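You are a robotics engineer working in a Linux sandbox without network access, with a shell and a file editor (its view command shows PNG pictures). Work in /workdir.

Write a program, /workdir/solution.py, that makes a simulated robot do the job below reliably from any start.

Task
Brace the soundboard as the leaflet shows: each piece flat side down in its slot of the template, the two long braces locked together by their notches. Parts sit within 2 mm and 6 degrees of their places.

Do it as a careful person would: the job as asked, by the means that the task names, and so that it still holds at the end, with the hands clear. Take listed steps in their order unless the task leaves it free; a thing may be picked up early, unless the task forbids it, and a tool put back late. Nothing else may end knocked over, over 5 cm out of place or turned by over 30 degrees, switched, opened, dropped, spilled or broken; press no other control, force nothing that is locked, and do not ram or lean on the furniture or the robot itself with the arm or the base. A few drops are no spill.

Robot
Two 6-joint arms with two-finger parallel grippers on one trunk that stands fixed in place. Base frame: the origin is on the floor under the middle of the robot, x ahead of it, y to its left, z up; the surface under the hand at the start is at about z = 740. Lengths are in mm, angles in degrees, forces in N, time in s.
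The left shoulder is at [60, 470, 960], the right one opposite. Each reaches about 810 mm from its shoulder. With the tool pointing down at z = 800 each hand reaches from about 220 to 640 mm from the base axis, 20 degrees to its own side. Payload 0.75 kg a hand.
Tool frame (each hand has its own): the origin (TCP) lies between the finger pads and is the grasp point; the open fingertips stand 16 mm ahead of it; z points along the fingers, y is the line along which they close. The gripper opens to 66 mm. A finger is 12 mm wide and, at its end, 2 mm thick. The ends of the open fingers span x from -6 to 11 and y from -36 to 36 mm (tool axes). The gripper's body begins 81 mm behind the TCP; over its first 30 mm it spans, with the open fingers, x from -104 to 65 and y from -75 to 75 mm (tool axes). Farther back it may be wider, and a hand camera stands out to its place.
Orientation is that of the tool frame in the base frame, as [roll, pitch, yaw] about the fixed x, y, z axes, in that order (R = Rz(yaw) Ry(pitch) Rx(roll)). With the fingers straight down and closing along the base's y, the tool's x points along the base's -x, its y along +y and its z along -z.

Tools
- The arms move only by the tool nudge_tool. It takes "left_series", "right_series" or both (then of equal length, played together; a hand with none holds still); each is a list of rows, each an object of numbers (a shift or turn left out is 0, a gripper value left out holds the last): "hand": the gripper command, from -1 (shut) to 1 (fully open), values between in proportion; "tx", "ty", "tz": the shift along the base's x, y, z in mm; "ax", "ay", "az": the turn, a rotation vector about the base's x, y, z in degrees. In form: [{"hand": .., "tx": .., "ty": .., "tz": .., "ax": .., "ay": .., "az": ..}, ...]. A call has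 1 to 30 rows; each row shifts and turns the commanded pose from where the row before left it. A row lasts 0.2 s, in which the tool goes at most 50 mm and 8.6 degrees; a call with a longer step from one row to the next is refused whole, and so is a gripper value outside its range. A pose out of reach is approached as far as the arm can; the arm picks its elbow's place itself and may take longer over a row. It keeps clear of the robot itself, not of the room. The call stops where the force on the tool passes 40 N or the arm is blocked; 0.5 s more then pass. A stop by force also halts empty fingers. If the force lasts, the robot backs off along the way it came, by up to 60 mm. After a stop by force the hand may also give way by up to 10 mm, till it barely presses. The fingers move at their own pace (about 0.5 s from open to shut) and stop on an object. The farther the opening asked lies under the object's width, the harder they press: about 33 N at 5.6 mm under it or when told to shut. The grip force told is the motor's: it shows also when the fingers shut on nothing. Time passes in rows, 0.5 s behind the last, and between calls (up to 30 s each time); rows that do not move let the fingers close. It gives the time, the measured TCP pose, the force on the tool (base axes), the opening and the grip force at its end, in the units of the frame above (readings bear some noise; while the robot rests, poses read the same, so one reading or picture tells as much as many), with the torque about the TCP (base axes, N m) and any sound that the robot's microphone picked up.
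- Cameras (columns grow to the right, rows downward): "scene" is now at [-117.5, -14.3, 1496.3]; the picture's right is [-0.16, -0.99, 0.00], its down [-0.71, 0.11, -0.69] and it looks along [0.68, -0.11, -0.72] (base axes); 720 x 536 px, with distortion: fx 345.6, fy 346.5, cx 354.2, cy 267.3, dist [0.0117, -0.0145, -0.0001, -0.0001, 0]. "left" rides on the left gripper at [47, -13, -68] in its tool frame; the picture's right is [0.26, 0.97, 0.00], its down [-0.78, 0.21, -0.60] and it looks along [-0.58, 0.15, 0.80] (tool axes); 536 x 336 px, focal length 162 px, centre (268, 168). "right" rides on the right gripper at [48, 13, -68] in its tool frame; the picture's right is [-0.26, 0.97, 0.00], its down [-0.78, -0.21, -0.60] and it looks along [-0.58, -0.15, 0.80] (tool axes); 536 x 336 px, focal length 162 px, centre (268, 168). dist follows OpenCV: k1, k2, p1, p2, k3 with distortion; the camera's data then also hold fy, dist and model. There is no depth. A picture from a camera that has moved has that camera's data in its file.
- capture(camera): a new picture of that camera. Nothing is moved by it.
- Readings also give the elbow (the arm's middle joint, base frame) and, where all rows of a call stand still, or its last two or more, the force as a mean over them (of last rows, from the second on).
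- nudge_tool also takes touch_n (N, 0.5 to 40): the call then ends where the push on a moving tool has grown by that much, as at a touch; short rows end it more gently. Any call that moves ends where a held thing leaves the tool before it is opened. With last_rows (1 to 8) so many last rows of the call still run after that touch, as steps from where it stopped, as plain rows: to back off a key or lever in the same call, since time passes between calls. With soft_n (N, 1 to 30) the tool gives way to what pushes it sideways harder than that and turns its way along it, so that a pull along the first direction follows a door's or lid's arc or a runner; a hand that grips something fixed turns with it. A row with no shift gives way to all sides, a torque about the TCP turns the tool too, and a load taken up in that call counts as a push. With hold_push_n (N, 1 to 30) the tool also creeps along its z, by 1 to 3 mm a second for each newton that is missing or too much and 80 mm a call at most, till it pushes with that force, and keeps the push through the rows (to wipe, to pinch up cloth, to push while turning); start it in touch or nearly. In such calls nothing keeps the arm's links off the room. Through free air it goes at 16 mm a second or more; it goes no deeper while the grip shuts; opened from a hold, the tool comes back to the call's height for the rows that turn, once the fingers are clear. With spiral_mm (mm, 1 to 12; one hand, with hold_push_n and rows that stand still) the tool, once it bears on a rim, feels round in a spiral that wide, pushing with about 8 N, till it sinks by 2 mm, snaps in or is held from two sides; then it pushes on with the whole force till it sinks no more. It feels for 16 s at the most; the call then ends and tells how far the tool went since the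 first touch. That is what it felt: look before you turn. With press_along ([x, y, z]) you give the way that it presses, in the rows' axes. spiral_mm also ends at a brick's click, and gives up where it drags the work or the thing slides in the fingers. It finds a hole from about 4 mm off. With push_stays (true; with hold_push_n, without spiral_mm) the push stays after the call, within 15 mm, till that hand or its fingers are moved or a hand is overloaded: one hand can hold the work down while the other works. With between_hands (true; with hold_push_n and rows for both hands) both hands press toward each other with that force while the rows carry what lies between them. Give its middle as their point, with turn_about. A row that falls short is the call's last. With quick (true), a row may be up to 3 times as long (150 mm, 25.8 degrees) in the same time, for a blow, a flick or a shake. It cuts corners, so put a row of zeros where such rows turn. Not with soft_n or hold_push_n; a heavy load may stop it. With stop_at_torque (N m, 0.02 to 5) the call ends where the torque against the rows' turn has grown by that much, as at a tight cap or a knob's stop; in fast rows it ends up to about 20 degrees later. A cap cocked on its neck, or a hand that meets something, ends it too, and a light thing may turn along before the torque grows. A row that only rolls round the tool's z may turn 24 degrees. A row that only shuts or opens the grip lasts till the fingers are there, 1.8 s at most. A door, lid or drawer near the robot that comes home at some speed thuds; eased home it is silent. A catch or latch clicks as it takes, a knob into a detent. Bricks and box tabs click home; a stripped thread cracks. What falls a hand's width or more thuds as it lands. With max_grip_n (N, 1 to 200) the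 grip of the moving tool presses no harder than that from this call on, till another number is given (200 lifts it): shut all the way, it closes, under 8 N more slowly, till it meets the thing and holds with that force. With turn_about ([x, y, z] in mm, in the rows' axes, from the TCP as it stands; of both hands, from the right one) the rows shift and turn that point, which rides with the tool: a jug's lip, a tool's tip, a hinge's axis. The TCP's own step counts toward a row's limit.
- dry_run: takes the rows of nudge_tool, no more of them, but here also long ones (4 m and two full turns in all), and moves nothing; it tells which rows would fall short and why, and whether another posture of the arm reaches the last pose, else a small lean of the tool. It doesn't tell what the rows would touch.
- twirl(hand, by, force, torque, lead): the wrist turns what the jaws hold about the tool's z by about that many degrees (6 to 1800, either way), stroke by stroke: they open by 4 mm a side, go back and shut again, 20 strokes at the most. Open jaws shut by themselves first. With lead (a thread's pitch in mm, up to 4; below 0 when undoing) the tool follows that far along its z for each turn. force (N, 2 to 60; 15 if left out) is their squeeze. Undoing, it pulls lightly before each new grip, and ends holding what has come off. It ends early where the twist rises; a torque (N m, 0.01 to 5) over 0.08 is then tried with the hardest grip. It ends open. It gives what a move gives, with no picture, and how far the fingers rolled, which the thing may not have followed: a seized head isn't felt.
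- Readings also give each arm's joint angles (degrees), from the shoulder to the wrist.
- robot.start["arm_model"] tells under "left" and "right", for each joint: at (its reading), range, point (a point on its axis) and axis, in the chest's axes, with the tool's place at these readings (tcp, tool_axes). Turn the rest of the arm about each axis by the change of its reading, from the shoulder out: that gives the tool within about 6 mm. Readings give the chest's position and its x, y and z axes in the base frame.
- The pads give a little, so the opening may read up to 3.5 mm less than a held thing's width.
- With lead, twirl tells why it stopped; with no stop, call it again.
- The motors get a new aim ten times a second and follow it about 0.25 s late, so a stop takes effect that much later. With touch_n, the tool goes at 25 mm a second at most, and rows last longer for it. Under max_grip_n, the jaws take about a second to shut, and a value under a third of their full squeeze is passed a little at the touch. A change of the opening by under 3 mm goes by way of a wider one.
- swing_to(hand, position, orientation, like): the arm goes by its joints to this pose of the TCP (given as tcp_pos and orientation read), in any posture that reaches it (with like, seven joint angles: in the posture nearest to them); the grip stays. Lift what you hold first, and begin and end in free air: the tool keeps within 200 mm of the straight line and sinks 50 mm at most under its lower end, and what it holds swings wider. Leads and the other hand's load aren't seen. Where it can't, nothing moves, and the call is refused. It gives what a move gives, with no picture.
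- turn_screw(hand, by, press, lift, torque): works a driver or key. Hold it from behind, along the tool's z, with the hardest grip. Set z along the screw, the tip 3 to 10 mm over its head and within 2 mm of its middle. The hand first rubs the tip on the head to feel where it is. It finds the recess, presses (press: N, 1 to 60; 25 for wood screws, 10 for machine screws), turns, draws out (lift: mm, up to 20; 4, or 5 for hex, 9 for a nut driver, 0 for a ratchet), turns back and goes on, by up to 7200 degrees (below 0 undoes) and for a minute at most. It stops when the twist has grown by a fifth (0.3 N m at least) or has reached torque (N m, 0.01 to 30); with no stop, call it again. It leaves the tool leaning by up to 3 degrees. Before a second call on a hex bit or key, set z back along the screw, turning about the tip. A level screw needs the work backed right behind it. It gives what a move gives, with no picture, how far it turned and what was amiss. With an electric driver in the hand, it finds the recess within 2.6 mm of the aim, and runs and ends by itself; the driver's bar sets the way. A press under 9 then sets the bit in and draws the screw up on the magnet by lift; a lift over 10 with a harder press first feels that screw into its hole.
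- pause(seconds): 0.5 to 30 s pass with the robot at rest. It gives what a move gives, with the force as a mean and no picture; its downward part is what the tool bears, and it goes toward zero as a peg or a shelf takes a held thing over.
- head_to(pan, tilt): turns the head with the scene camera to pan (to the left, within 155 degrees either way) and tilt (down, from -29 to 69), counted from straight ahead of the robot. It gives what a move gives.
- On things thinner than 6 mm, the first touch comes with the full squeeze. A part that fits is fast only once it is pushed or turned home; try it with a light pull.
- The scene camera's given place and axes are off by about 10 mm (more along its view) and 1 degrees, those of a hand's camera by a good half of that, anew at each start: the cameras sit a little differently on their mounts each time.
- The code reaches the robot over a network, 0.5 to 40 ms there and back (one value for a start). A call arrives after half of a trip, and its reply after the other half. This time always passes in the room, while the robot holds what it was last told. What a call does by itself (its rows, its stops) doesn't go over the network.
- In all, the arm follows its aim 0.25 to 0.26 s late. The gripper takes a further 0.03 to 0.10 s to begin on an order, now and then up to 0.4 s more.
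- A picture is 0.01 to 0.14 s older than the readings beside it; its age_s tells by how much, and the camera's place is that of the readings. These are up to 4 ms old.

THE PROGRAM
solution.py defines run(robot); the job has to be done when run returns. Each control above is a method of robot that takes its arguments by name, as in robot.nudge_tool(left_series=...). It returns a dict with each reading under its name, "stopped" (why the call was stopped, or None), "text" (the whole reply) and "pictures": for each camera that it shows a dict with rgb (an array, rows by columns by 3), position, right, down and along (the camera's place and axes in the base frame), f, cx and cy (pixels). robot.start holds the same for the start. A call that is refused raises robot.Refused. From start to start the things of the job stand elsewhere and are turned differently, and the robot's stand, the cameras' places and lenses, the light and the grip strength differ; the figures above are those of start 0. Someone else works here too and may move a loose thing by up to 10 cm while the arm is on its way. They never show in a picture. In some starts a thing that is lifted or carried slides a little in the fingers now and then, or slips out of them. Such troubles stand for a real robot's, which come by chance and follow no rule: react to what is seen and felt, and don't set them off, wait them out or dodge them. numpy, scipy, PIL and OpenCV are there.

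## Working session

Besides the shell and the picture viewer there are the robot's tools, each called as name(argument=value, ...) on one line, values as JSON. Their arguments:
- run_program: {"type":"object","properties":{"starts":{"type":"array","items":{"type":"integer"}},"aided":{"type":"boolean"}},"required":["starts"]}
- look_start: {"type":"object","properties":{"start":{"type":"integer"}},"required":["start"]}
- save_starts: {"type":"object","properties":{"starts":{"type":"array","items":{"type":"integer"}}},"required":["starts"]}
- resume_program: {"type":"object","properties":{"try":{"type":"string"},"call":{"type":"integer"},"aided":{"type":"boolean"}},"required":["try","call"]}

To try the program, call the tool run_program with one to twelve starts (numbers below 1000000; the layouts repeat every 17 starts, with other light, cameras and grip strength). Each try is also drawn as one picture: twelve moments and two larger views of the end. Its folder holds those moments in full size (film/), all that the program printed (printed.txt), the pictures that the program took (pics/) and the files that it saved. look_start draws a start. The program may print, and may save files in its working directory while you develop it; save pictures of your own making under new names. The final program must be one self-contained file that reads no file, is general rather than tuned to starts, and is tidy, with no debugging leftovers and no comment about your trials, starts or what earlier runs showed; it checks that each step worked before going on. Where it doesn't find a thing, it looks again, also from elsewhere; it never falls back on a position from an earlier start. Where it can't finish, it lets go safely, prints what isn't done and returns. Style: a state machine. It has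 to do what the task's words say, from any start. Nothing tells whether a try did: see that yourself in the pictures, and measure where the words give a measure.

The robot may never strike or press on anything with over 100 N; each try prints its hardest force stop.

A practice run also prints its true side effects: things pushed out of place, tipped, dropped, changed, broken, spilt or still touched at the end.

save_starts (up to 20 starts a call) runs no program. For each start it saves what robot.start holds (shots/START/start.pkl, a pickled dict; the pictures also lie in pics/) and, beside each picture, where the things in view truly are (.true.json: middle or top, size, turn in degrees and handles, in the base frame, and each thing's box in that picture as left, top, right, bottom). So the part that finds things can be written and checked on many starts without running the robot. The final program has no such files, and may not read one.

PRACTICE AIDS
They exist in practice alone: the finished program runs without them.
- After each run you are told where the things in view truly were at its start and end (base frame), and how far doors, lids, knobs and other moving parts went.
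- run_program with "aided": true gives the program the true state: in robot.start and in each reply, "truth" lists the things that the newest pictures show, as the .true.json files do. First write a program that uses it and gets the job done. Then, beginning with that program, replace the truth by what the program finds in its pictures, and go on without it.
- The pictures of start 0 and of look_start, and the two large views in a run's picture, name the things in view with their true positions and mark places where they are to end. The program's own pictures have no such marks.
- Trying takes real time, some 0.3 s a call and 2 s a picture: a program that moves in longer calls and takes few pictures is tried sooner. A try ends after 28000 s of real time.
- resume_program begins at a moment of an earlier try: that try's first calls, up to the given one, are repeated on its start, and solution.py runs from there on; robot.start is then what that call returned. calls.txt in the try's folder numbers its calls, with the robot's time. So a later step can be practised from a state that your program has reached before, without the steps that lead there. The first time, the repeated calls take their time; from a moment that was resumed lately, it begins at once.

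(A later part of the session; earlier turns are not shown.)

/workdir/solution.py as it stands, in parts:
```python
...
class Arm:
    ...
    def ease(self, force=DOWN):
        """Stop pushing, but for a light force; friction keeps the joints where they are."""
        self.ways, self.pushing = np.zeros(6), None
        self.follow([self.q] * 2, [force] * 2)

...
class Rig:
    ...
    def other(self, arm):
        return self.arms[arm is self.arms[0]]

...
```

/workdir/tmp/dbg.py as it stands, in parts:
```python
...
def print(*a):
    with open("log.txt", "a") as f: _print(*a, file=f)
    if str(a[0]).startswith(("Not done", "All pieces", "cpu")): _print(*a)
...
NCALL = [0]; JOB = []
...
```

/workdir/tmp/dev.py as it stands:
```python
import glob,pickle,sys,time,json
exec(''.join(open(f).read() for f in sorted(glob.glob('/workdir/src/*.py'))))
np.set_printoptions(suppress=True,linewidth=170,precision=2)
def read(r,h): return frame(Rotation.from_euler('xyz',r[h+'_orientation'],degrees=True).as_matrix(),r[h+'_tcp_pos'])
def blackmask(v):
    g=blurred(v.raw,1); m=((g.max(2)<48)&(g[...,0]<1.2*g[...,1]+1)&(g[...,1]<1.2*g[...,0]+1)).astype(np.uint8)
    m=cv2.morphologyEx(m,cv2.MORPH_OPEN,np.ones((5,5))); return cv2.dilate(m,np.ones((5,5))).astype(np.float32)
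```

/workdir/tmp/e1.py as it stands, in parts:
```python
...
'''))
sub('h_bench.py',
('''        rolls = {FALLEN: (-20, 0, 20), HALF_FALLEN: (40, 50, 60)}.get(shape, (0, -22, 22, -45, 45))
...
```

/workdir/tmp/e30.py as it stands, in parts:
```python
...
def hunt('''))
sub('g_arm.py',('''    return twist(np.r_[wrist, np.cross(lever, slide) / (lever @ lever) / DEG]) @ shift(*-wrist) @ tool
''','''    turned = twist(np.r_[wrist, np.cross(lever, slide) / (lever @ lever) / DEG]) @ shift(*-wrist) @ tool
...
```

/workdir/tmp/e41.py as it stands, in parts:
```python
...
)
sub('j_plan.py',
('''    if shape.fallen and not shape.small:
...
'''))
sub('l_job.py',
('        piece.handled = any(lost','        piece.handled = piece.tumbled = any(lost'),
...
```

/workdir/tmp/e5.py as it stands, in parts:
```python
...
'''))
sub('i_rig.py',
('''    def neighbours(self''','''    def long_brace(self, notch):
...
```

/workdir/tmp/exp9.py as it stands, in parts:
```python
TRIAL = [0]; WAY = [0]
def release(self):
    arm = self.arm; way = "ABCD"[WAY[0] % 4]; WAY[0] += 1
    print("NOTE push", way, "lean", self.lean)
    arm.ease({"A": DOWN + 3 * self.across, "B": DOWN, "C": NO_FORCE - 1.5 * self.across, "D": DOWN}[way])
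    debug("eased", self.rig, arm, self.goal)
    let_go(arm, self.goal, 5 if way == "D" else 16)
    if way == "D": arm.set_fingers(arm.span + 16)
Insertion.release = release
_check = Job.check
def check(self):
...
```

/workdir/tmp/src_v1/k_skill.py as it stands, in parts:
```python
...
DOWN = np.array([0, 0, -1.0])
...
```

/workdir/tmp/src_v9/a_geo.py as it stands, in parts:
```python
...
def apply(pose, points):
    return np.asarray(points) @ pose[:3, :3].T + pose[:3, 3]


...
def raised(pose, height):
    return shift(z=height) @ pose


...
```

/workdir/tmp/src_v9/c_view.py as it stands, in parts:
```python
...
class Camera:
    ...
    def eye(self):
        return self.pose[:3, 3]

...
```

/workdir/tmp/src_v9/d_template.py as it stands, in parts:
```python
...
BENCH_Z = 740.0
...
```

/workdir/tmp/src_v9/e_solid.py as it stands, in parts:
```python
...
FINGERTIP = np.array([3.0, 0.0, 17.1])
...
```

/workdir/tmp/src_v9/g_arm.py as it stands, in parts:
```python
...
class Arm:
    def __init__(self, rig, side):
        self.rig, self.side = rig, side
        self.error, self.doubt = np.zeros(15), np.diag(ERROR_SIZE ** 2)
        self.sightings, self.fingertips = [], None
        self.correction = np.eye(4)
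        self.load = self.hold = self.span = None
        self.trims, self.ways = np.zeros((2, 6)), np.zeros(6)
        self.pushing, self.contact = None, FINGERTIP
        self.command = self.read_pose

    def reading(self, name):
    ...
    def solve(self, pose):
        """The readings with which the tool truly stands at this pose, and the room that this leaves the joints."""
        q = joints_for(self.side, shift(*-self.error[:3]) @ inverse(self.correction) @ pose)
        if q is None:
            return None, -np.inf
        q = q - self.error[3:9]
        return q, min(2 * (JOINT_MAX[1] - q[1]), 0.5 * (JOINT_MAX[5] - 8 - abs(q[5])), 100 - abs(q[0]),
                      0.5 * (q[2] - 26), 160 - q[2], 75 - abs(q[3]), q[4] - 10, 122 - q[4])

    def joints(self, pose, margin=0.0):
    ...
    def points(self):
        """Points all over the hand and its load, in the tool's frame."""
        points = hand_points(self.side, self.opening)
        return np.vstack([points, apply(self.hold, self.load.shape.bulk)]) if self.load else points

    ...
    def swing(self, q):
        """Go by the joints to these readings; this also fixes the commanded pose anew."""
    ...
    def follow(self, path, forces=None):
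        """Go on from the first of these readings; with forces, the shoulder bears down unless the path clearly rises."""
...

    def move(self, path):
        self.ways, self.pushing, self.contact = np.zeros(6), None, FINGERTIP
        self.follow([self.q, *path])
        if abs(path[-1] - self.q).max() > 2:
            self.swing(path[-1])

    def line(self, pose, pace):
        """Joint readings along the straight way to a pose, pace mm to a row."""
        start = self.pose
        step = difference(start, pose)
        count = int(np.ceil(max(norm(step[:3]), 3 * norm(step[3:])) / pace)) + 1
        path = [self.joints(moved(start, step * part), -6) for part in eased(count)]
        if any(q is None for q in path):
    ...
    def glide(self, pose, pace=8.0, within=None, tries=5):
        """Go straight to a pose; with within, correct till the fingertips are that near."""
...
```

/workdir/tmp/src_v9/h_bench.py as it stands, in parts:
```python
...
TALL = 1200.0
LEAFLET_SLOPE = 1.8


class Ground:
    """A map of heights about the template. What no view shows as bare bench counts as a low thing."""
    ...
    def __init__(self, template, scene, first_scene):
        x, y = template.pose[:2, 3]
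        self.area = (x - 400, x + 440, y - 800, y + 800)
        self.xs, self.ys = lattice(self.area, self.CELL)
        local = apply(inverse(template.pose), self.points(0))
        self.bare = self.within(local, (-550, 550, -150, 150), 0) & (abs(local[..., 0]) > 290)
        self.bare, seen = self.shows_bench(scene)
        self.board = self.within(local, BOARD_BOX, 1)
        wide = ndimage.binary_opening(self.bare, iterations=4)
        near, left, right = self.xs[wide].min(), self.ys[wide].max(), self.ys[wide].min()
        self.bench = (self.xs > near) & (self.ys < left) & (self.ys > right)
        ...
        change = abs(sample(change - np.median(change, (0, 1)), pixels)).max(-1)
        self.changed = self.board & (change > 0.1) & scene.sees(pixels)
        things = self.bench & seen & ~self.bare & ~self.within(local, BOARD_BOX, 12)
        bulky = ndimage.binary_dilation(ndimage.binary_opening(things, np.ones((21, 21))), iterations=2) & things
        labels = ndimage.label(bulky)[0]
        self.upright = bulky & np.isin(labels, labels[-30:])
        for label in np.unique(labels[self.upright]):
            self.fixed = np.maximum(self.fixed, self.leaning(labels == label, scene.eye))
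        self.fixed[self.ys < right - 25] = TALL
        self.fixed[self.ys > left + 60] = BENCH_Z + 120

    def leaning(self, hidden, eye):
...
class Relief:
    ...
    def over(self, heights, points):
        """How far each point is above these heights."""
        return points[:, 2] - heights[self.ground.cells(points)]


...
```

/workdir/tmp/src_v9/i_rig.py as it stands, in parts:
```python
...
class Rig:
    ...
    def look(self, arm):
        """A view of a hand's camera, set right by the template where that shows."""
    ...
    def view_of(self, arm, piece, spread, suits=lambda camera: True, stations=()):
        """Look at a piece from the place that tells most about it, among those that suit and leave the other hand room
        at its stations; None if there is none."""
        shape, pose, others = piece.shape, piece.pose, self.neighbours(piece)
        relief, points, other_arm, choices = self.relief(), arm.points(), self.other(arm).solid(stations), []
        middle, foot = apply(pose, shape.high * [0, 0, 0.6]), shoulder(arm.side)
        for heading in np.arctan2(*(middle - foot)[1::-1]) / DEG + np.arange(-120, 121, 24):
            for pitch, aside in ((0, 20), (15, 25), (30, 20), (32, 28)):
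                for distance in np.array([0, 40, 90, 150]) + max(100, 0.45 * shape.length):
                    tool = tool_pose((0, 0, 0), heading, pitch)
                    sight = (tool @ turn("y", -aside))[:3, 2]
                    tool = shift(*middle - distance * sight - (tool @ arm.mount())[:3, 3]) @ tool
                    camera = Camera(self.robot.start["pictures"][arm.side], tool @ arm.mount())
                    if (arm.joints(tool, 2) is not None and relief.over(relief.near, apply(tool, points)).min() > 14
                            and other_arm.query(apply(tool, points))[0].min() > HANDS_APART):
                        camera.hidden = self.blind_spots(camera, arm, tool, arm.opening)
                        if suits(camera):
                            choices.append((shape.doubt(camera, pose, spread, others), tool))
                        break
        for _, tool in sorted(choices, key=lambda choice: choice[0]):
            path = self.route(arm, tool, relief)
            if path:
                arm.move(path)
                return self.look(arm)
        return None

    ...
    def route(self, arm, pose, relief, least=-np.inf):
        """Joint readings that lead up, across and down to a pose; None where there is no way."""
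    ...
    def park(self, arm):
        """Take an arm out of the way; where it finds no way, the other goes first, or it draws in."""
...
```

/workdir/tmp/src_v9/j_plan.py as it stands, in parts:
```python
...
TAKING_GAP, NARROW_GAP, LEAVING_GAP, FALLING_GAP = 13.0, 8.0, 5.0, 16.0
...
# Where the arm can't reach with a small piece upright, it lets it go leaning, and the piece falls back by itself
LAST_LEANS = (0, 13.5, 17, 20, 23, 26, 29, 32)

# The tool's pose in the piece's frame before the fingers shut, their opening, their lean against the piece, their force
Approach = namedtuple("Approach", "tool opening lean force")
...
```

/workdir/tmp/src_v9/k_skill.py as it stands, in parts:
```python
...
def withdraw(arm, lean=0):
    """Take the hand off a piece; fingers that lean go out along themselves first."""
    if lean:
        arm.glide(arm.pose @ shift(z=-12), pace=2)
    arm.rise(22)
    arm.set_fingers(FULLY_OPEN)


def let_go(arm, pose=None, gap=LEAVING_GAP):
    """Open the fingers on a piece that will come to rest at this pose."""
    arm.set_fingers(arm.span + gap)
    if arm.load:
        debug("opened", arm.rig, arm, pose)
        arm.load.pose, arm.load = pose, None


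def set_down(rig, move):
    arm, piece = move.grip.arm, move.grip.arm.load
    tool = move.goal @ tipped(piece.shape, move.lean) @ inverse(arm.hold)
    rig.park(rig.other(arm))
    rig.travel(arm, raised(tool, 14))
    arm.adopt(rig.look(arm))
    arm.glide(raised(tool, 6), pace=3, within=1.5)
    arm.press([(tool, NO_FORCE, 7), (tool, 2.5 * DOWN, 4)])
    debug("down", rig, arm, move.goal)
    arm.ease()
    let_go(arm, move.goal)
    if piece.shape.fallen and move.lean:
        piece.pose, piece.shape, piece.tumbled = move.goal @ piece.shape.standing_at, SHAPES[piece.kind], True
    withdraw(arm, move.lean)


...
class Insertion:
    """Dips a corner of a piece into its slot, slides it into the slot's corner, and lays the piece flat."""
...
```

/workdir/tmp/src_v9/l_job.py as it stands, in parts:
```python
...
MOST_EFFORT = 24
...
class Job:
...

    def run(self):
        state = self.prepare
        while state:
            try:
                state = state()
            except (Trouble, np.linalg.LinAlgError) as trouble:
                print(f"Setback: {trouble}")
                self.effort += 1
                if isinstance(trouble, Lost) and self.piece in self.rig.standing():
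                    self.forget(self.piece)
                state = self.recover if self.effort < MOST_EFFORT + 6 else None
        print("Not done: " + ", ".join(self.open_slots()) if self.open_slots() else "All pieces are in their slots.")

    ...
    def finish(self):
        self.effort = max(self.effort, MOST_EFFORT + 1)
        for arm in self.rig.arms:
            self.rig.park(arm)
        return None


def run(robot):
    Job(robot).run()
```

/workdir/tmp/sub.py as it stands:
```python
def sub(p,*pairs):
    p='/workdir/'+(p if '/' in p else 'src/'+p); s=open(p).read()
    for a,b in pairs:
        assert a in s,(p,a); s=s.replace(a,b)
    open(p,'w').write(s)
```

```bash
cd /workdir/tmp; cat t18.py | cut -c1-200; cat sub.py; grep -n "BENCH_Z *=\|BENCH_Z,.*=" ../src/*.py | head -3; nproc
```

```text
from dev import *
TP=pickle.load(open('TP.pkl','rb'))
class R: pass
for s in (list(map(int,sys.argv[1:])) or range(17)):
    r=R(); r.start=st=pickle.load(open(f'../shots/{s}/start.pkl','rb')); rig=Rig(r)
    pic=st['pictures']['scene']; v=View('scene',pic,given_pose(pic),None); rig.template=T=Template.search(v)
    v.hidden=shadow(v,rig.arms[0].parts()+rig.arms[1].parts())
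    rig.ground=G=Ground(T,v,v); G.bare|=(G.xs<T.pose[0,3]-168)|(G.ys>T.pose[1,3]+262)
    tr=json.load(open(f'../shots/{s}/pics/000_scene.true.json'))['things']
    rig.pieces=[Piece(t['name'],flat_pose(*t['centre'][:2],t['centre'][2]-t['size'][2]/2,t['yaw'])) for t in tr if t['name'] in SHAPES]
    for p in rig.pieces: p.pose[2,3]=max(p.pose[2,3],740)
    print('start',s,T.pose[:2,3].round(),'front',round(G.xs[G.bench].min()-T.pose[0,3]))
    for name,(kind,*_) in SLOTS.items():
        out=[]; t0=time.time()
        for leg in range(3):
            ps=[p for p in rig.pieces if p.kind==kind and not p.slot]
            if not ps: break
            p=ps[0] if leg==0 else p
            cost,m=Planner(rig,p,name).best()
            if not m:
                pl=Planner(rig,p,name); out.append('NONE at %s yaw %.0f; takes %d ends %d rests %d reach %s'%(p.pose[:3,3].round(),yaw_of(p.pose),sum(pl.taking(g,p.pose)[0]<np.inf for g in pl.grips),s
                   [round(max(g.arm.solve(p.pose@g.pose)[1] for g in pl.grips if g.arm is a),1) for a in rig.arms])+' bench y %s'%[G.ys[G.bench].min(),G.ys[G.bench].max()]); p.slot=name; p.pose=T.slot
            g=m.grip; sk=offset(g.pose,m.approach.tool)[3:]
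            out.append('%s a%d h%d p%d sk%d%s c%.1f'%(g.arm.side[0],g.along,g.heading,g.pitch,norm(sk),(' lean%d'%m.lean if m.lean else '') if m.end is End.SLOT else ' ->'+str((inverse(T.pose)@m.goal)
            qs=[g.arm.solve(t)[0] for t in (p.pose@m.approach.tool,m.goal@tipped(p.shape,m.lean)@g.pose,raised(m.goal@tipped(p.shape,m.lean)@g.pose,12))]; q3=min(q[2] if q is not None else 0 for q in 
            if q3<36: out[-1]+=' lean-Q3 %s'%[None if q is None else round(q[2]) for q in qs]
            p.pose=m.goal
            if m.end is End.SLOT: p.slot=name; break
        if out and ((len(out)>1 and 'lapped' not in name) or 'NONE' in out[0] or 'lean' in out[0] or 'sk0' not in out[0]): print('   %-24s'%name,' | '.join(out),'%.1fs'%(time.time()-t0))
def sub(p,*pairs):
    p='/workdir/'+(p if '/' in p else 'src/'+p); s=open(p).read()
    for a,b in pairs:
        assert a in s,(p,a); s=s.replace(a,b)
    open(p,'w').write(s)
../src/d_template.py:6:BENCH_Z = 740.0
2
```

```bash
cd /workdir/tmp; python t18.py 1 2 4 0 16 > t18_before.txt 2>&1; python - <<'E'
from sub import sub
sub('h_bench.py',
("LEAFLET_SLOPE = 1.8\n","LEAFLET_SLOPE = 1.8\n# The robot's own deck, which the arms stand on\nDECK_FRONT, DECK_Z = 192.0, 835.0\n"),
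("self.area = (x - 400, x + 440,","self.area = (DECK_FRONT - 30, x + 440,"),
("        self.fixed[self.ys < right - 25] = TALL\n        self.fixed[self.ys > left + 60] = BENCH_Z + 120\n",
 "        self.fixed[self.xs < DECK_FRONT] = DECK_Z\n        self.fixed[self.ys < right - 25] = TALL\n        self.fixed[self.ys > left + 60] = BENCH_Z + 120\n"))
sub('i_rig.py',
("                        if suits(camera):\n","                        if camera.eye[0] > DECK_FRONT + 25 and suits(camera):\n"))
sub('g_arm.py',
("        self.pushing, self.contact = None, FINGERTIP\n        self.command","        self.pushing, self.contact = None, FINGERTIP\n        self.barred = []\n        self.command"),
("        q = q - self.error[3:9]\n        return q, min(","        q = q - self.error[3:9]\n        if any(abs(q - barred).max() < 4 for barred in self.barred):\n            return q, -np.inf\n        return q, min("),
("""    def move(self, path):
        self.ways, self.pushing, self.contact = np.zeros(6), None, FINGERTIP
        self.follow([self.q, *path])
        if abs(path[-1] - self.q).max() > 2:
            self.swing(path[-1])
""","""    def move(self, path):
        self.ways, self.pushing, self.contact = np.zeros(6), None, FINGERTIP
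        self.follow([self.q, *path])
        if abs(path[-1] - self.q).max() > 2:
            self.swing(path[-1])

    def go(self, path):
        \"\"\"Move along a route; a posture that the arm doesn't get to is barred for a while.\"\"\"
        self.barred.append(path[-1])
        self.move(path)
        self.barred.pop()
"""))
E
grep -n "\.move(" ../src/*.py | cut -c1-140; python t18.py 1 2 4 0 16 > t18_after.txt 2>&1; diff <(sed -E 's/ [0-9.]+s$//' t18_before.txt) <(sed -E 's/ [0-9.]+s$//' t18_after.txt) | cut -c1-200
```

```text
../src/g_arm.py:219:        self.move(path)
../src/g_arm.py:235:        self.move(path)
../src/g_arm.py:244:        self.move([self.lifted(self.q, height * part) for part in eased(int(height / 3.5) + 1)])
../src/i_rig.py:97:                arm.move(path)
../src/i_rig.py:129:                arm.move(path)
../src/i_rig.py:165:        arm.move(path)
../src/i_rig.py:177:                mover.move(path)
../src/i_rig.py:179:            arm.move([arm.q + part * 15 * DRAWING_IN for part in eased(8)])
../src/k_skill.py:231:        arm.move(path)
2c2
<    far lower finger brace   r a0 h0 p10 sk14 c1.4
---
>    far lower finger brace   r a0 h0 p10 sk14 c1.3
4c4
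< start 2 [ 485. -112.] front -208
---
> start 2 [ 485. -112.] front -207
6c6
<    far upper finger brace   r a0 h90 p46 sk0 ->[-160. -120.] c10.9 | r a0 h180 p10 sk0 c1.0
---
>    far upper finger brace   r a0 h90 p46 sk0 ->[-160. -120.] c11.0 | r a0 h180 p10 sk0 c1.0
8c8
<    far lower finger brace   r a0 h180 p20 sk9 lean-13 c4.1
---
>    far lower finger brace   r a0 h180 p20 sk9 lean-13 c4.2
10,12c10,12
< start 0 [ 505. -125.] front -212
<    far lower finger brace   r a0 h180 p20 sk15 lean-13 c2.5
<    near lower finger brace  r a0 h0 p10 sk14 c1.3
---
> start 0 [ 505. -125.] front -213
>    far lower finger brace   r a0 h180 p20 sk15 lean-13 c2.4
>    near lower finger brace  r a0 h0 p10 sk14 c1.2
```

```bash
cd /workdir/tmp; cp src_v9/g_arm.py ../src/g_arm.py; python - <<'E'
from sub import sub
sub('g_arm.py',
("        self.sightings, self.fingertips = [], None\n","        self.sightings, self.fingertips, self.barred = [], None, []\n"))
sub('i_rig.py',
("""        for _, tool in sorted(choices, key=lambda choice: choice[0]):
            path = self.route(arm, tool, relief)
            if path:
                arm.move(path)
                return self.look(arm)
""","""        for _, tool in sorted(choices, key=first):
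            path = self.route(arm, tool, relief)
            if path and all(abs(path[-1] - q).max() > 10 for q in arm.barred):
                arm.barred.append(path[-1])
                arm.move(path)
                arm.barred.pop()
                return self.look(arm)
"""),
("""        at its stations; None if there is none.\"\"\"""","""        at its stations; None if there is none. A place that the arm fails to get to isn't tried again.\"\"\""""))
sub('l_job.py',
("state = self.recover if self.effort < MOST_EFFORT + 6 else None","state = self.recover if self.effort < MOST_EFFORT + 6 else self.give_up"),
("""            self.rig.park(arm)
        return None
""","""            self.rig.park(arm)
        return None

    def give_up(self):
        \"\"\"Lower what is still held onto whatever is under it, let go, and get the hands as clear as they can.\"\"\"
        rig = self.rig
        for arm in rig.arms:
            with suppress(Trouble):
                if arm.load:
                    relief = rig.relief()
                    arm.glide(raised(arm.pose, -relief.over(relief.known, apply(arm.pose, arm.points())).min()), pace=3)
            with suppress(Trouble):
                if arm.load:
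                    let_go(arm, arm.pose @ arm.hold)
                withdraw(arm)
                rig.park(arm)
        return None
"""))
E
sed -n 1,30p ../src/a_geo.py; grep -n "def rise" -A3 ../src/g_arm.py; grep -h -A12 "^PRESS finger" ../runs/02[1-8]*/log.txt | grep -E "^PRESS|CHECK|^--" | python -c "
import sys,re
out=[]
for l in sys.stdin:
    if l.startswith('PRESS'): out.append([float(l.split('[')[2].split(']')[0].split()[3]),None])
    elif 'CHECK' in l and out: out[-1][1]=float(l.split('[')[-1].split(']')[0].split()[3])
print(' '.join('%.0f>%s'%(abs(a),'?' if b is None else '%.0f'%abs(b)) for a,b in out))"
```

```text
import copy
from collections import Counter, namedtuple
from enum import Enum
from functools import cached_property, lru_cache
from itertools import product

import numpy as np
import cv2
from scipy import ndimage
from scipy.interpolate import CubicSpline
from scipy.linalg import block_diag
from scipy.spatial import ConvexHull, cKDTree
from scipy.spatial.transform import Rotation

DEG = np.pi / 180


# ----------------------------------------------------------------------------
# Rigid motions, as 4 x 4 matrices in mm
# ----------------------------------------------------------------------------

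def frame(rotation=None, origin=(0, 0, 0)):
    pose = np.eye(4)
    if rotation is not None:
        pose[:3, :3] = rotation
    pose[:3, 3] = origin
    return pose


def shift(x=0.0, y=0.0, z=0.0):
234:    def rise(self, height):
235-        self.move([self.lifted(self.q, height * part) for part in eased(int(height / 3.5) + 1)])
236-
237-    def press(self, stations):
17>24 24>16 24>1 21>1 23>0 23>1 20>1 22>1 21>1 23>0 0>1 21>0 22>0 26>1 0>19 24>0 21>50 22>0 27>0 29>0
```

```bash
cd /workdir/tmp; python - <<'E'
from sub import sub
sub('a_geo.py',("from enum import Enum\n","from contextlib import suppress\nfrom enum import Enum\n"))
sub('l_job.py',("except (Trouble, np.linalg.LinAlgError) as trouble:","except (Trouble, ValueError) as trouble:"))
sub('k_skill.py',
("""        arm.ease()
        let_go(arm, self.goal, FALLING_GAP if self.last_lean else LEAVING_GAP)
        withdraw(arm, self.last_lean)
""","""        self.release()
        withdraw(arm, self.last_lean)
"""),
("""    def run(self):
        arm = self.arm
""","""    def release(self):
        \"\"\"A piece that leans a little gets room to fall back; one that leans steeply is kept from falling over.\"\"\"
        steep = abs(self.last_lean) > STEEP_LEAN
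        self.arm.ease(DOWN + 3 * steep * self.across)
        let_go(self.arm, self.goal, FALLING_GAP if self.last_lean and not steep else LEAVING_GAP)

    def run(self):
        arm = self.arm
"""))
sub('j_plan.py',("LAST_LEANS = (0, 13.5, 17, 20, 23, 26, 29, 32)\n","LAST_LEANS = (0, 13.5, 17, 20, 23, 26, 29, 32)\nSTEEP_LEAN = 21\n"))
E
cat > exp11.py <<'E'

ONLY = ["far lower finger brace"]
Job.open_slots = lambda self: [n for n in ONLY if all(p.slot != n for p in self.rig.pieces)]
TRIAL = [0]; WAY = [0]
def release(self):
    arm = self.arm; way = "ADB"[WAY[0] % 3]
    print("NOTE push", way + "lh"[WAY[0] % 2], "lean", self.lean); WAY[0] += 1
    arm.ease(DOWN + 3 * self.across * (way == "A"))
    if 1: self.rig.look(arm); self.rig.look(self.rig.other(arm))
    let_go(arm, self.goal, 16 if way == "B" else 5)
    if 1: self.rig.look(self.rig.other(arm))
Insertion.release = release
_close_on = close_on
def close_on(rig, piece, grip, approach, higher=0.0):
    return _close_on(rig, piece, grip, approach, higher * (WAY[0] % 2))
_check = Job.check
def check(self):
    nxt = _check(self)
    self.effort = 0
    if self.piece and self.piece.slot:
        TRIAL[0] += 1
        print("NOTE trial done", TRIAL[0])
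        self.piece.slot = None; self.presses = 9; self.piece.views = [self.rig.look(self.move.grip.arm)]
        nxt = self.plan
    return self.finish if NCALL[0] > 430 else nxt
Job.check = check
_plan = Job.plan
def plan(self):
    return self.finish if NCALL[0] > 460 else _plan(self)
Job.plan = plan
_run = run
def run(robot):
    WAY[0] = int(robot.start["pictures"]["scene"]["rgb"].sum()) % 6
    _run(robot)
Job.review = Job.survey
E
cd ..; cat src/*.py tmp/dbg.py tmp/exp11.py > solution.py; python -c "import solution"; df -h /workdir | tail -1
```

```text
/dev/vda        252G  7.6G   74G  10% /
```

run_program(starts=[14,15,31,32,48,49,184,185,201,218])

```text
start 14: the program ran to its end; ended at 806 s after 437 calls; force stops 0; side effects: none; picture: runs/029_start14/film.png
truly, at the start (base frame, mm): notched long brace middle [549.0, 242.0, 748.0], turned 4.0 degrees; lapped long brace middle [549.0, 280.0, 748.0], turned -1.0 degrees; thick cross bar middle [469.0, -321.0, 748.0], turned 1.0 degrees; long tone bar middle [538.0, 335.0, 746.0], turned 2.0 degrees; short tone bar middle [548.0, 454.0, 746.0], turned 38.0 degrees; finger brace middle [699.0, -312.0, 745.0], turned 45.0 degrees; finger brace middle [617.0, -340.0, 745.0], turned -8.0 degrees; finger brace middle [677.0, -377.0, 745.0], turned -163.0 degrees; finger brace middle [584.0, -381.0, 745.0], turned 31.0 degrees; bridge plate middle [518.0, -369.0, 753.0], turned 93.0 degrees; flat neck brace middle [471.0, -438.0, 757.0], turned 1.0 degrees; ribbed rest middle [471.0, -407.0, 747.0], turned -89.0 degrees
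truly, at the end (base frame, mm): notched long brace middle [549.0, 242.0, 748.0], turned 4.0 degrees; lapped long brace middle [549.0, 280.0, 748.0], turned -1.0 degrees; thick cross bar middle [469.0, -321.0, 748.0], turned 1.0 degrees; long tone bar middle [538.0, 335.0, 746.0], turned 2.0 degrees; short tone bar middle [548.0, 454.0, 746.0], turned 38.0 degrees; finger brace middle [699.0, -312.0, 745.0], turned 45.0 degrees; finger brace middle [609.0, -56.0, 761.0], turned -45.0 degrees; finger brace middle [677.0, -377.0, 745.0], turned -163.0 degrees; finger brace middle [584.0, -381.0, 745.0], turned 31.0 degrees; bridge plate middle [518.0, -369.0, 753.0], turned 93.0 degrees; flat neck brace middle [471.0, -438.0, 757.0], turned 1.0 degrees; ribbed rest middle [471.0, -407.0, 747.0], turned -89.0 degrees
Not done: far lower finger brace
cpu 48 wall 742

start 15: the program ran to its end; ended at 884 s after 472 calls; force stops 0; side effects: none; picture: runs/029_start15/film.png
truly, at the start (base frame, mm): notched long brace middle [603.0, 242.0, 748.0], turned -2.0 degrees; lapped long brace middle [506.0, 292.0, 748.0], turned 1.0 degrees; thick cross bar middle [465.0, -311.0, 748.0], turned 0.0 degrees; long tone bar middle [597.0, 320.0, 746.0], turned -2.0 degrees; short tone bar middle [545.0, 468.0, 746.0], turned 165.0 degrees; finger brace middle [685.0, -379.0, 745.0], turned -107.0 degrees; finger brace middle [622.0, -425.0, 745.0], turned -73.0 degrees; finger brace middle [607.0, -502.0, 745.0], turned 13.0 degrees; bridge plate middle [563.0, -363.0, 742.0], turned 104.0 degrees; flat neck brace middle [482.0, -427.0, 757.0], turned 8.0 degrees; ribbed rest middle [478.0, -397.0, 747.0], turned -82.0 degrees
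truly, at the end (base frame, mm): notched long brace middle [603.0, 242.0, 748.0], turned -2.0 degrees; lapped long brace middle [506.0, 292.0, 748.0], turned 1.0 degrees; thick cross bar middle [465.0, -311.0, 748.0], turned 0.0 degrees; long tone bar middle [597.0, 320.0, 746.0], turned -2.0 degrees; short tone bar middle [545.0, 468.0, 746.0], turned 165.0 degrees; finger brace middle [685.0, -379.0, 745.0], turned -107.0 degrees; finger brace middle [679.0, -331.0, 745.0], turned -2.0 degrees; finger brace middle [609.0, -55.0, 761.0], turned 135.0 degrees; finger brace middle [607.0, -502.0, 745.0], turned 13.0 degrees; bridge plate middle [563.0, -363.0, 742.0], turned 104.0 degrees; flat neck brace middle [482.0, -427.0, 757.0], turned 8.0 degrees; ribbed rest middle [478.0, -397.0, 747.0], turned -82.0 degrees
Not done: far lower finger brace
cpu 59 wall 796

start 31: the program ran to its end; ended at 1010 s after 462 calls; force stops 0; side effects: none; picture: runs/029_start31/film.png
truly, at the start (base frame, mm): notched long brace middle [549.0, 242.0, 748.0], turned 4.0 degrees; lapped long brace middle [549.0, 280.0, 748.0], turned -1.0 degrees; thick cross bar middle [469.0, -321.0, 748.0], turned 1.0 degrees; long tone bar middle [538.0, 335.0, 746.0], turned 2.0 degrees; short tone bar middle [548.0, 454.0, 746.0], turned 38.0 degrees; finger brace middle [699.0, -312.0, 745.0], turned 45.0 degrees; finger brace middle [617.0, -340.0, 745.0], turned -8.0 degrees; finger brace middle [677.0, -377.0, 745.0], turned -163.0 degrees; finger brace middle [584.0, -381.0, 745.0], turned 31.0 degrees; bridge plate middle [518.0, -369.0, 753.0], turned 93.0 degrees; flat neck brace middle [471.0, -438.0, 757.0], turned 1.0 degrees; ribbed rest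 middle [471.0, -407.0, 747.0], turned -89.0 degrees
truly, at the end (base frame, mm): notched long brace middle [549.0, 242.0, 748.0], turned 4.0 degrees; lapped long brace middle [549.0, 280.0, 748.0], turned -1.0 degrees; thick cross bar middle [469.0, -321.0, 748.0], turned 1.0 degrees; long tone bar middle [538.0, 335.0, 746.0], turned 2.0 degrees; short tone bar middle [548.0, 454.0, 746.0], turned 38.0 degrees; finger brace middle [699.0, -312.0, 745.0], turned 45.0 degrees; finger brace middle [611.0, -53.0, 761.0], turned -45.0 degrees; finger brace middle [677.0, -377.0, 745.0], turned -163.0 degrees; finger brace middle [584.0, -381.0, 745.0], turned 31.0 degrees; bridge plate middle [518.0, -369.0, 753.0], turned 93.0 degrees; flat neck brace middle [471.0, -438.0, 757.0], turned 1.0 degrees; ribbed rest middle [471.0, -407.0, 747.0], turned -89.0 degrees; silver pickup middle [428.0, 768.0, 751.0], turned -90.0 degrees
Not done: far lower finger brace
cpu 108 wall 811

start 32: the program ran to its end; ended at 869 s after 464 calls; force stops 0; side effects: none; picture: runs/029_start32/film.png
truly, at the start (base frame, mm): notched long brace middle [603.0, 242.0, 748.0], turned -2.0 degrees; lapped long brace middle [506.0, 292.0, 748.0], turned 1.0 degrees; thick cross bar middle [465.0, -311.0, 748.0], turned 0.0 degrees; long tone bar middle [597.0, 320.0, 746.0], turned -2.0 degrees; short tone bar middle [545.0, 468.0, 746.0], turned 165.0 degrees; finger brace middle [685.0, -379.0, 745.0], turned -107.0 degrees; finger brace middle [679.0, -331.0, 745.0], turned -2.0 degrees; finger brace middle [622.0, -425.0, 745.0], turned -73.0 degrees; finger brace middle [607.0, -502.0, 745.0], turned 13.0 degrees; bridge plate middle [563.0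, -363.0, 742.0], turned 104.0 degrees; flat neck brace middle [482.0, -427.0, 757.0], turned 8.0 degrees; ribbed rest middle [478.0, -397.0, 747.0], turned -82.0 degrees
truly, at the end (base frame, mm): notched long brace middle [603.0, 242.0, 748.0], turned -2.0 degrees; lapped long brace middle [506.0, 292.0, 748.0], turned 1.0 degrees; thick cross bar middle [465.0, -311.0, 748.0], turned 0.0 degrees; long tone bar middle [597.0, 320.0, 746.0], turned -2.0 degrees; short tone bar middle [545.0, 468.0, 746.0], turned 165.0 degrees; finger brace middle [685.0, -379.0, 745.0], turned -107.0 degrees; finger brace middle [610.0, -53.0, 761.0], turned -45.0 degrees; finger brace middle [622.0, -425.0, 745.0], turned -73.0 degrees; finger brace middle [607.0, -502.0, 745.0], turned 13.0 degrees; bridge plate middle [563.0, -363.0, 742.0], turned 104.0 degrees; flat neck brace middle [482.0, -427.0, 757.0], turned 8.0 degrees; ribbed rest middle [478.0, -397.0, 747.0], turned -82.0 degrees
Not done: far lower finger brace
cpu 62 wall 722

start 48: the program ran to its end; ended at 835 s after 466 calls; force stops 0; side effects: none; picture: runs/029_start48/film.png
truly, at the start (base frame, mm): notched long brace middle [549.0, 243.0, 748.0], turned 4.0 degrees; lapped long brace middle [549.0, 280.0, 748.0], turned -1.0 degrees; thick cross bar middle [469.0, -321.0, 748.0], turned 1.0 degrees; long tone bar middle [538.0, 336.0, 746.0], turned 2.0 degrees; short tone bar middle [548.0, 454.0, 746.0], turned 38.0 degrees; finger brace middle [699.0, -312.0, 745.0], turned 45.0 degrees; finger brace middle [617.0, -340.0, 745.0], turned -8.0 degrees; finger brace middle [677.0, -377.0, 745.0], turned -163.0 degrees; finger brace middle [584.0, -380.0, 745.0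], turned 31.0 degrees; bridge plate middle [518.0, -369.0, 753.0], turned 93.0 degrees; flat neck brace middle [471.0, -438.0, 757.0], turned 1.0 degrees; ribbed rest middle [471.0, -407.0, 747.0], turned -89.0 degrees
truly, at the end (base frame, mm): notched long brace middle [549.0, 243.0, 748.0], turned 4.0 degrees; lapped long brace middle [549.0, 280.0, 748.0], turned -1.0 degrees; thick cross bar middle [469.0, -321.0, 748.0], turned 1.0 degrees; long tone bar middle [538.0, 336.0, 746.0], turned 2.0 degrees; short tone bar middle [548.0, 454.0, 746.0], turned 38.0 degrees; finger brace middle [699.0, -312.0, 745.0], turned 45.0 degrees; finger brace middle [609.0, -55.0, 761.0], turned -45.0 degrees; finger brace middle [677.0, -377.0, 745.0], turned -163.0 degrees; finger brace middle [584.0, -380.0, 745.0], turned 31.0 degrees; bridge plate middle [518.0, -369.0, 753.0], turned 93.0 degrees; flat neck brace middle [471.0, -438.0, 757.0], turned 1.0 degrees; ribbed rest middle [471.0, -407.0, 747.0], turned -89.0 degrees
Not done: far lower finger brace
cpu 47 wall 706

start 49: the program ran to its end; ended at 899 s after 401 calls; force stops 0; side effects: none; picture: runs/029_start49/film.png
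truly, at the start (base frame, mm): notched long brace middle [603.0, 242.0, 748.0], turned -2.0 degrees; lapped long brace middle [506.0, 292.0, 748.0], turned 1.0 degrees; thick cross bar middle [465.0, -311.0, 748.0], turned 0.0 degrees; long tone bar middle [597.0, 320.0, 746.0], turned -2.0 degrees; short tone bar middle [545.0, 468.0, 746.0], turned 165.0 degrees; finger brace middle [685.0, -379.0, 745.0], turned -107.0 degrees; finger brace middle [679.0, -331.0, 745.0], turned -2.0 degrees; finger brace middle [622.0, -425.0, 745.0], turned -73.0 degrees; finger brace middle [607.0, -502.0, 745.0], turned 13.0 degrees; bridge plate middle [563.0, -363.0, 742.0], turned 104.0 degrees; flat neck brace middle [482.0, -427.0, 757.0], turned 8.0 degrees; ribbed rest middle [478.0, -397.0, 747.0], turned -82.0 degrees
truly, at the end (base frame, mm): notched long brace middle [603.0, 242.0, 748.0], turned -2.0 degrees; lapped long brace middle [506.0, 292.0, 748.0], turned 1.0 degrees; thick cross bar middle [465.0, -311.0, 748.0], turned 0.0 degrees; long tone bar middle [597.0, 320.0, 746.0], turned -2.0 degrees; short tone bar middle [545.0, 468.0, 746.0], turned 165.0 degrees; finger brace middle [685.0, -379.0, 745.0], turned -107.0 degrees; finger brace middle [679.0, -331.0, 745.0], turned -2.0 degrees; finger brace middle [611.0, -53.0, 761.0], turned -45.0 degrees; finger brace middle [607.0, -502.0, 745.0], turned 13.0 degrees; bridge plate middle [563.0, -363.0, 742.0], turned 104.0 degrees; flat neck brace middle [482.0, -427.0, 757.0], turned 8.0 degrees; ribbed rest middle [478.0, -397.0, 747.0], turned -82.0 degrees
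Not done: far lower finger brace
cpu 102 wall 748

start 184: the program ran to its end; ended at 873 s after 472 calls; force stops 0; side effects: none; picture: runs/029_start184/film.png
truly, at the start (base frame, mm): notched long brace middle [549.0, 242.0, 748.0], turned 4.0 degrees; lapped long brace middle [549.0, 280.0, 748.0], turned -1.0 degrees; thick cross bar middle [469.0, -321.0, 748.0], turned 1.0 degrees; long tone bar middle [538.0, 335.0, 746.0], turned 2.0 degrees; short tone bar middle [548.0, 454.0, 746.0], turned 38.0 degrees; finger brace middle [699.0, -312.0, 745.0], turned 45.0 degrees; finger brace middle [617.0, -340.0, 745.0], turned -8.0 degrees; finger brace middle [677.0, -377.0, 745.0], turned -163.0 degrees; finger brace middle [584.0, -381.0, 745.0], turned 31.0 degrees; bridge plate middle [518.0, -369.0, 753.0], turned 93.0 degrees; flat neck brace middle [471.0, -438.0, 757.0], turned 1.0 degrees; ribbed rest middle [471.0, -407.0, 747.0], turned -89.0 degrees
truly, at the end (base frame, mm): notched long brace middle [549.0, 242.0, 748.0], turned 4.0 degrees; lapped long brace middle [549.0, 280.0, 748.0], turned -1.0 degrees; thick cross bar middle [469.0, -321.0, 748.0], turned 1.0 degrees; long tone bar middle [538.0, 335.0, 746.0], turned 2.0 degrees; short tone bar middle [548.0, 454.0, 746.0], turned 38.0 degrees; finger brace middle [699.0, -312.0, 745.0], turned 45.0 degrees; finger brace middle [609.0, -55.0, 761.0], turned -45.0 degrees; finger brace middle [677.0, -377.0, 745.0], turned -163.0 degrees; finger brace middle [584.0, -381.0, 745.0], turned 31.0 degrees; bridge plate middle [518.0, -369.0, 753.0], turned 93.0 degrees; flat neck brace middle [471.0, -438.0, 757.0], turned 1.0 degrees; ribbed rest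 middle [471.0, -407.0, 747.0], turned -89.0 degrees
Not done: far lower finger brace
cpu 47 wall 696

start 185: the program ran to its end; ended at 798 s after 441 calls; force stops 0; side effects: none; picture: runs/029_start185/film.png
truly, at the start (base frame, mm): notched long brace middle [603.0, 242.0, 748.0], turned -2.0 degrees; lapped long brace middle [506.0, 292.0, 748.0], turned 1.0 degrees; thick cross bar middle [465.0, -311.0, 748.0], turned 0.0 degrees; long tone bar middle [597.0, 320.0, 746.0], turned -2.0 degrees; short tone bar middle [545.0, 468.0, 746.0], turned 165.0 degrees; finger brace middle [685.0, -379.0, 745.0], turned -107.0 degrees; finger brace middle [679.0, -331.0, 745.0], turned -2.0 degrees; finger brace middle [622.0, -425.0, 745.0], turned -73.0 degrees; finger brace middle [607.0, -502.0, 745.0], turned 13.0 degrees; bridge plate middle [563.0, -363.0, 742.0], turned 104.0 degrees; flat neck brace middle [482.0, -427.0, 757.0], turned 8.0 degrees; ribbed rest middle [478.0, -397.0, 747.0], turned -82.0 degrees
truly, at the end (base frame, mm): notched long brace middle [603.0, 242.0, 748.0], turned -2.0 degrees; lapped long brace middle [506.0, 292.0, 748.0], turned 1.0 degrees; thick cross bar middle [465.0, -311.0, 748.0], turned 0.0 degrees; long tone bar middle [597.0, 320.0, 746.0], turned -2.0 degrees; short tone bar middle [545.0, 468.0, 746.0], turned 165.0 degrees; finger brace middle [685.0, -379.0, 745.0], turned -107.0 degrees; finger brace middle [679.0, -331.0, 745.0], turned -2.0 degrees; finger brace middle [610.0, -54.0, 760.0], turned -45.0 degrees; finger brace middle [607.0, -502.0, 745.0], turned 13.0 degrees; bridge plate middle [563.0, -363.0, 742.0], turned 104.0 degrees; flat neck brace middle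 [482.0, -427.0, 757.0], turned 8.0 degrees; ribbed rest middle [478.0, -397.0, 747.0], turned -82.0 degrees
Not done: far lower finger brace
cpu 43 wall 642

start 201: the program crashed; ended at 455 s after 227 calls; force stops 0; side effects: none; picture: runs/029_start201/film.png
truly, at the start (base frame, mm): notched long brace middle [549.0, 243.0, 748.0], turned 4.0 degrees; lapped long brace middle [549.0, 280.0, 748.0], turned -1.0 degrees; thick cross bar middle [469.0, -321.0, 748.0], turned 1.0 degrees; long tone bar middle [538.0, 336.0, 746.0], turned 2.0 degrees; short tone bar middle [548.0, 454.0, 746.0], turned 38.0 degrees; finger brace middle [699.0, -312.0, 745.0], turned 45.0 degrees; finger brace middle [617.0, -340.0, 745.0], turned -8.0 degrees; finger brace middle [677.0, -377.0, 745.0], turned -163.0 degrees; finger brace middle [584.0, -380.0, 745.0], turned 31.0 degrees; bridge plate middle [518.0, -369.0, 753.0], turned 93.0 degrees; flat neck brace middle [471.0, -438.0, 757.0], turned 1.0 degrees; ribbed rest middle [471.0, -407.0, 747.0], turned -89.0 degrees
truly, at the end (base frame, mm): notched long brace middle [549.0, 243.0, 748.0], turned 4.0 degrees; lapped long brace middle [549.0, 280.0, 748.0], turned -1.0 degrees; thick cross bar middle [469.0, -321.0, 748.0], turned 1.0 degrees; long tone bar middle [538.0, 336.0, 746.0], turned 2.0 degrees; short tone bar middle [548.0, 454.0, 746.0], turned 38.0 degrees; finger brace middle [699.0, -312.0, 745.0], turned 45.0 degrees; finger brace middle [609.0, -55.0, 760.0], turned -45.0 degrees; finger brace middle [677.0, -377.0, 745.0], turned -163.0 degrees; finger brace middle [584.0, -380.0, 745.0], turned 31.0 degrees; flat neck brace middle [471.0, -438.0, 757.0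], turned 1.0 degrees; leaflet middle [866.0, -112.0, 873.0], turned -82.0 degrees; ribbed rest middle [471.0, -407.0, 747.0], turned -89.0 degrees
cpu 52 wall 496
Traceback (most recent call last):
  File "solution.py", line 2627, in run
    _run(robot)
    ~~~~^^^^^^^
  File "solution.py", line 2590, in run
    try: JOB.append(Job(Spy(robot))); JOB[0].run()
                                      ~~~~~~~~~~^^
  File "solution.py", line 2282, in run
    state = state()
  File "solution.py", line 2616, in check
    self.piece.slot = None; self.presses = 9; self.piece.views = [self.rig.look(self.move.grip.arm)]
                                                                                ^^^^^^^^^^^^^^
AttributeError: 'NoneType' object has no attribute 'grip'

start 218: the program ran to its end; ended at 1044 s after 465 calls; force stops 1, the hardest at 40 N; side effects: none; picture: runs/029_start218/film.png
truly, at the start (base frame, mm): notched long brace middle [549.0, 243.0, 748.0], turned 4.0 degrees; lapped long brace middle [549.0, 280.0, 748.0], turned -1.0 degrees; thick cross bar middle [469.0, -321.0, 748.0], turned 1.0 degrees; long tone bar middle [538.0, 336.0, 746.0], turned 2.0 degrees; short tone bar middle [548.0, 454.0, 746.0], turned 38.0 degrees; finger brace middle [699.0, -312.0, 745.0], turned 45.0 degrees; finger brace middle [617.0, -340.0, 745.0], turned -8.0 degrees; finger brace middle [677.0, -377.0, 745.0], turned -163.0 degrees; finger brace middle [584.0, -380.0, 745.0], turned 31.0 degrees; bridge plate middle [518.0, -369.0, 753.0], turned 93.0 degrees; flat neck brace middle [471.0, -438.0, 757.0], turned 1.0 degrees; ribbed rest middle [471.0, -407.0, 747.0], turned -89.0 degrees
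truly, at the end (base frame, mm): notched long brace middle [549.0, 243.0, 748.0], turned 4.0 degrees; lapped long brace middle [549.0, 280.0, 748.0], turned -1.0 degrees; thick cross bar middle [469.0, -321.0, 748.0], turned 1.0 degrees; long tone bar middle [538.0, 336.0, 746.0], turned 2.0 degrees; short tone bar middle [548.0, 454.0, 746.0], turned 38.0 degrees; finger brace middle [699.0, -312.0, 745.0], turned 45.0 degrees; finger brace middle [611.0, -53.0, 761.0], turned -45.0 degrees; finger brace middle [677.0, -377.0, 745.0], turned -163.0 degrees; finger brace middle [584.0, -380.0, 745.0], turned 31.0 degrees; bridge plate middle [518.0, -369.0, 753.0], turned 93.0 degrees; flat neck brace middle [471.0, -438.0, 757.0], turned 1.0 degrees; ribbed rest middle [471.0, -407.0, 747.0], turned -89.0 degrees
Not done: far lower finger brace
cpu 145 wall 925
```

```bash
cd /workdir/tmp; cat > t72.py <<'E'
import glob,re,sys,numpy as np
def nums(s): return [float(x) for x in re.findall(r'-?\d+\.?\d*(?:e-?\d+)?',s)]
for f in sorted(glob.glob('../runs/%s*/log.txt'%sys.argv[1])):
    out=[];chk=None
    for l in open(f):
        l=l.strip()
        if l.startswith('CHECK'): chk=nums(l.split('[')[-1]); continue
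        if l.startswith('fit'): continue
        if chk: out.append('>%.0f'%abs(chk[3])); chk=None
        if l.startswith('NOTE push'): out.append(' %s%.0f'%(l.split()[2],float(l.split()[4])))
        elif l.startswith('PRESS'): out.append(' P')
        elif l.startswith('TAKE'): out.append(' |'+('F' if 'FALLEN' in l else '')+('s' if 'STOP' in l else ''))
        elif l.startswith('Setback') and 'seated' not in l: out.append(' ['+' '.join(l.replace(' on the finger brace','').split()[-3:])+']')
        elif l.startswith('STOP'): out.append(' STOP')
    print(f.split('/')[2][9:],''.join(out))
E
python t72.py 029; grep -B4 "^STOP" ../runs/029_start218/log.txt | cut -c1-220
```

```text
14  | Bl-29>29 P>0 | Ah-29>24 P>1 | Dl-29>40 | Bh-29>43 | Al-29>22 P>1 | Dh-29>38 | Bl-29>28
15  [it should be] | Bl26>0 | STOP [the measured one] | Ah-29>21 P>1 | Dl-29>0 | [didn't go in] Bh-26>21 P>1 | Al-29>22 P>1 | Dh-29>31 | Bl-29>21
184  | Bh-29>42 | Al-29>21 P>0 | Dh-29>39 | Bl-29>22 P>0 | STOP [the measured one] | Ah-29>34 | Dl-29>39 | Bh-29>41 | Al-29>19
185  | [didn't go in] Al-26>1 | Dh-29>21 P>1 | Bl-29>24 P>1 | Ah-29>22 P>1 | STOP [the measured one] | Dl-29>31 | Bh-29>22 P>1
201  | Ah-29>0 | Dl-29>23 P>0 | STOP [the measured one] | STOP [the measured one] P>0
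218  | Ah-29>22 P>1 | STOP [the measured one] |s [the finger brace] | Dl-29>38 | Bh-29>39 | Al-29>21 P>12 [it should be] [to its slot] [to its slot] [to its slot] [to its slot] [to its slot] [to its slot] [to its slot] [to its slot] [to its slot] [to its slot] [to its slot]
31  | Ah-29>21 P>1 | STOP [the measured one] | STOP [the measured one] |Fs STOP [the measured one] | Dl-29>27 P>1 | STOP [the measured one] | Bh-29>25 P>19 P>11 [it should be] [to its slot] [to its slot] [to its slot] [to its slot] [to its slot] [to its slot] [to its slot] [to its slot] [to its slot]
32  | Dl29>31 | Bh29>23 P>1 | Al29>31 | Dh29>23 P>1 | Bl29>26 P>1 | STOP [the measured one] | Ah-29>22 P>1 | STOP [the measured one] | STOP [the measured one]
48  | Bh-29>31 | Al-29>23 P>1 | Dh-29>21 P>1 | Bl-29>32 | Ah-29>23 P>1 | Dl-29>23 P>1 | Bh-29>26
49  | Dh-26>18 P>1 | STOP [the measured one] | Bl-29>38 | Ah-29>22 P>1 | STOP [the measured one] | STOP [the measured one] [to its slot] [to its slot] [to its slot] [to its slot] [to its slot] [to its slot] [to its slot] [to its slot] [to its slot] [to its slot]
  fit014 finger brace [ 0.42 -0.19 -0.55  0.51 -0.82  0.22] sd [0.81 0.24 1.26 0.75 2.73 0.46] hits [17] [19] share 0.89 strain 1 [1]
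  fit015 finger brace [ 2.36 -0.01 -2.68  0.54  1.56  0.39] sd [0.8  0.19 0.81 0.73 2.24 0.45] hits [17, 12] [23, 12] share 0.83 strain 6 [1, 1]
  hover    [  2.85  -1.16   8.28 -28.82  -3.88   1.02] F [ 5.3  2.8 -0.3] open 6.2 call 126
  landed   [  3.58  -2.46   2.52 -29.13  -4.03   0.88] F [-8.5 -6.1  6.6] open 6.3 call 127
STOP 132 nudge_tool stopped in row 4 (right hand): the force on the tool passed its limit at 40 N (the reading [([37.0, 66.0, 0.0, 39.3, -2.3, 49.3, 83.8], [-1.6, -1.8, 1.6])]
```

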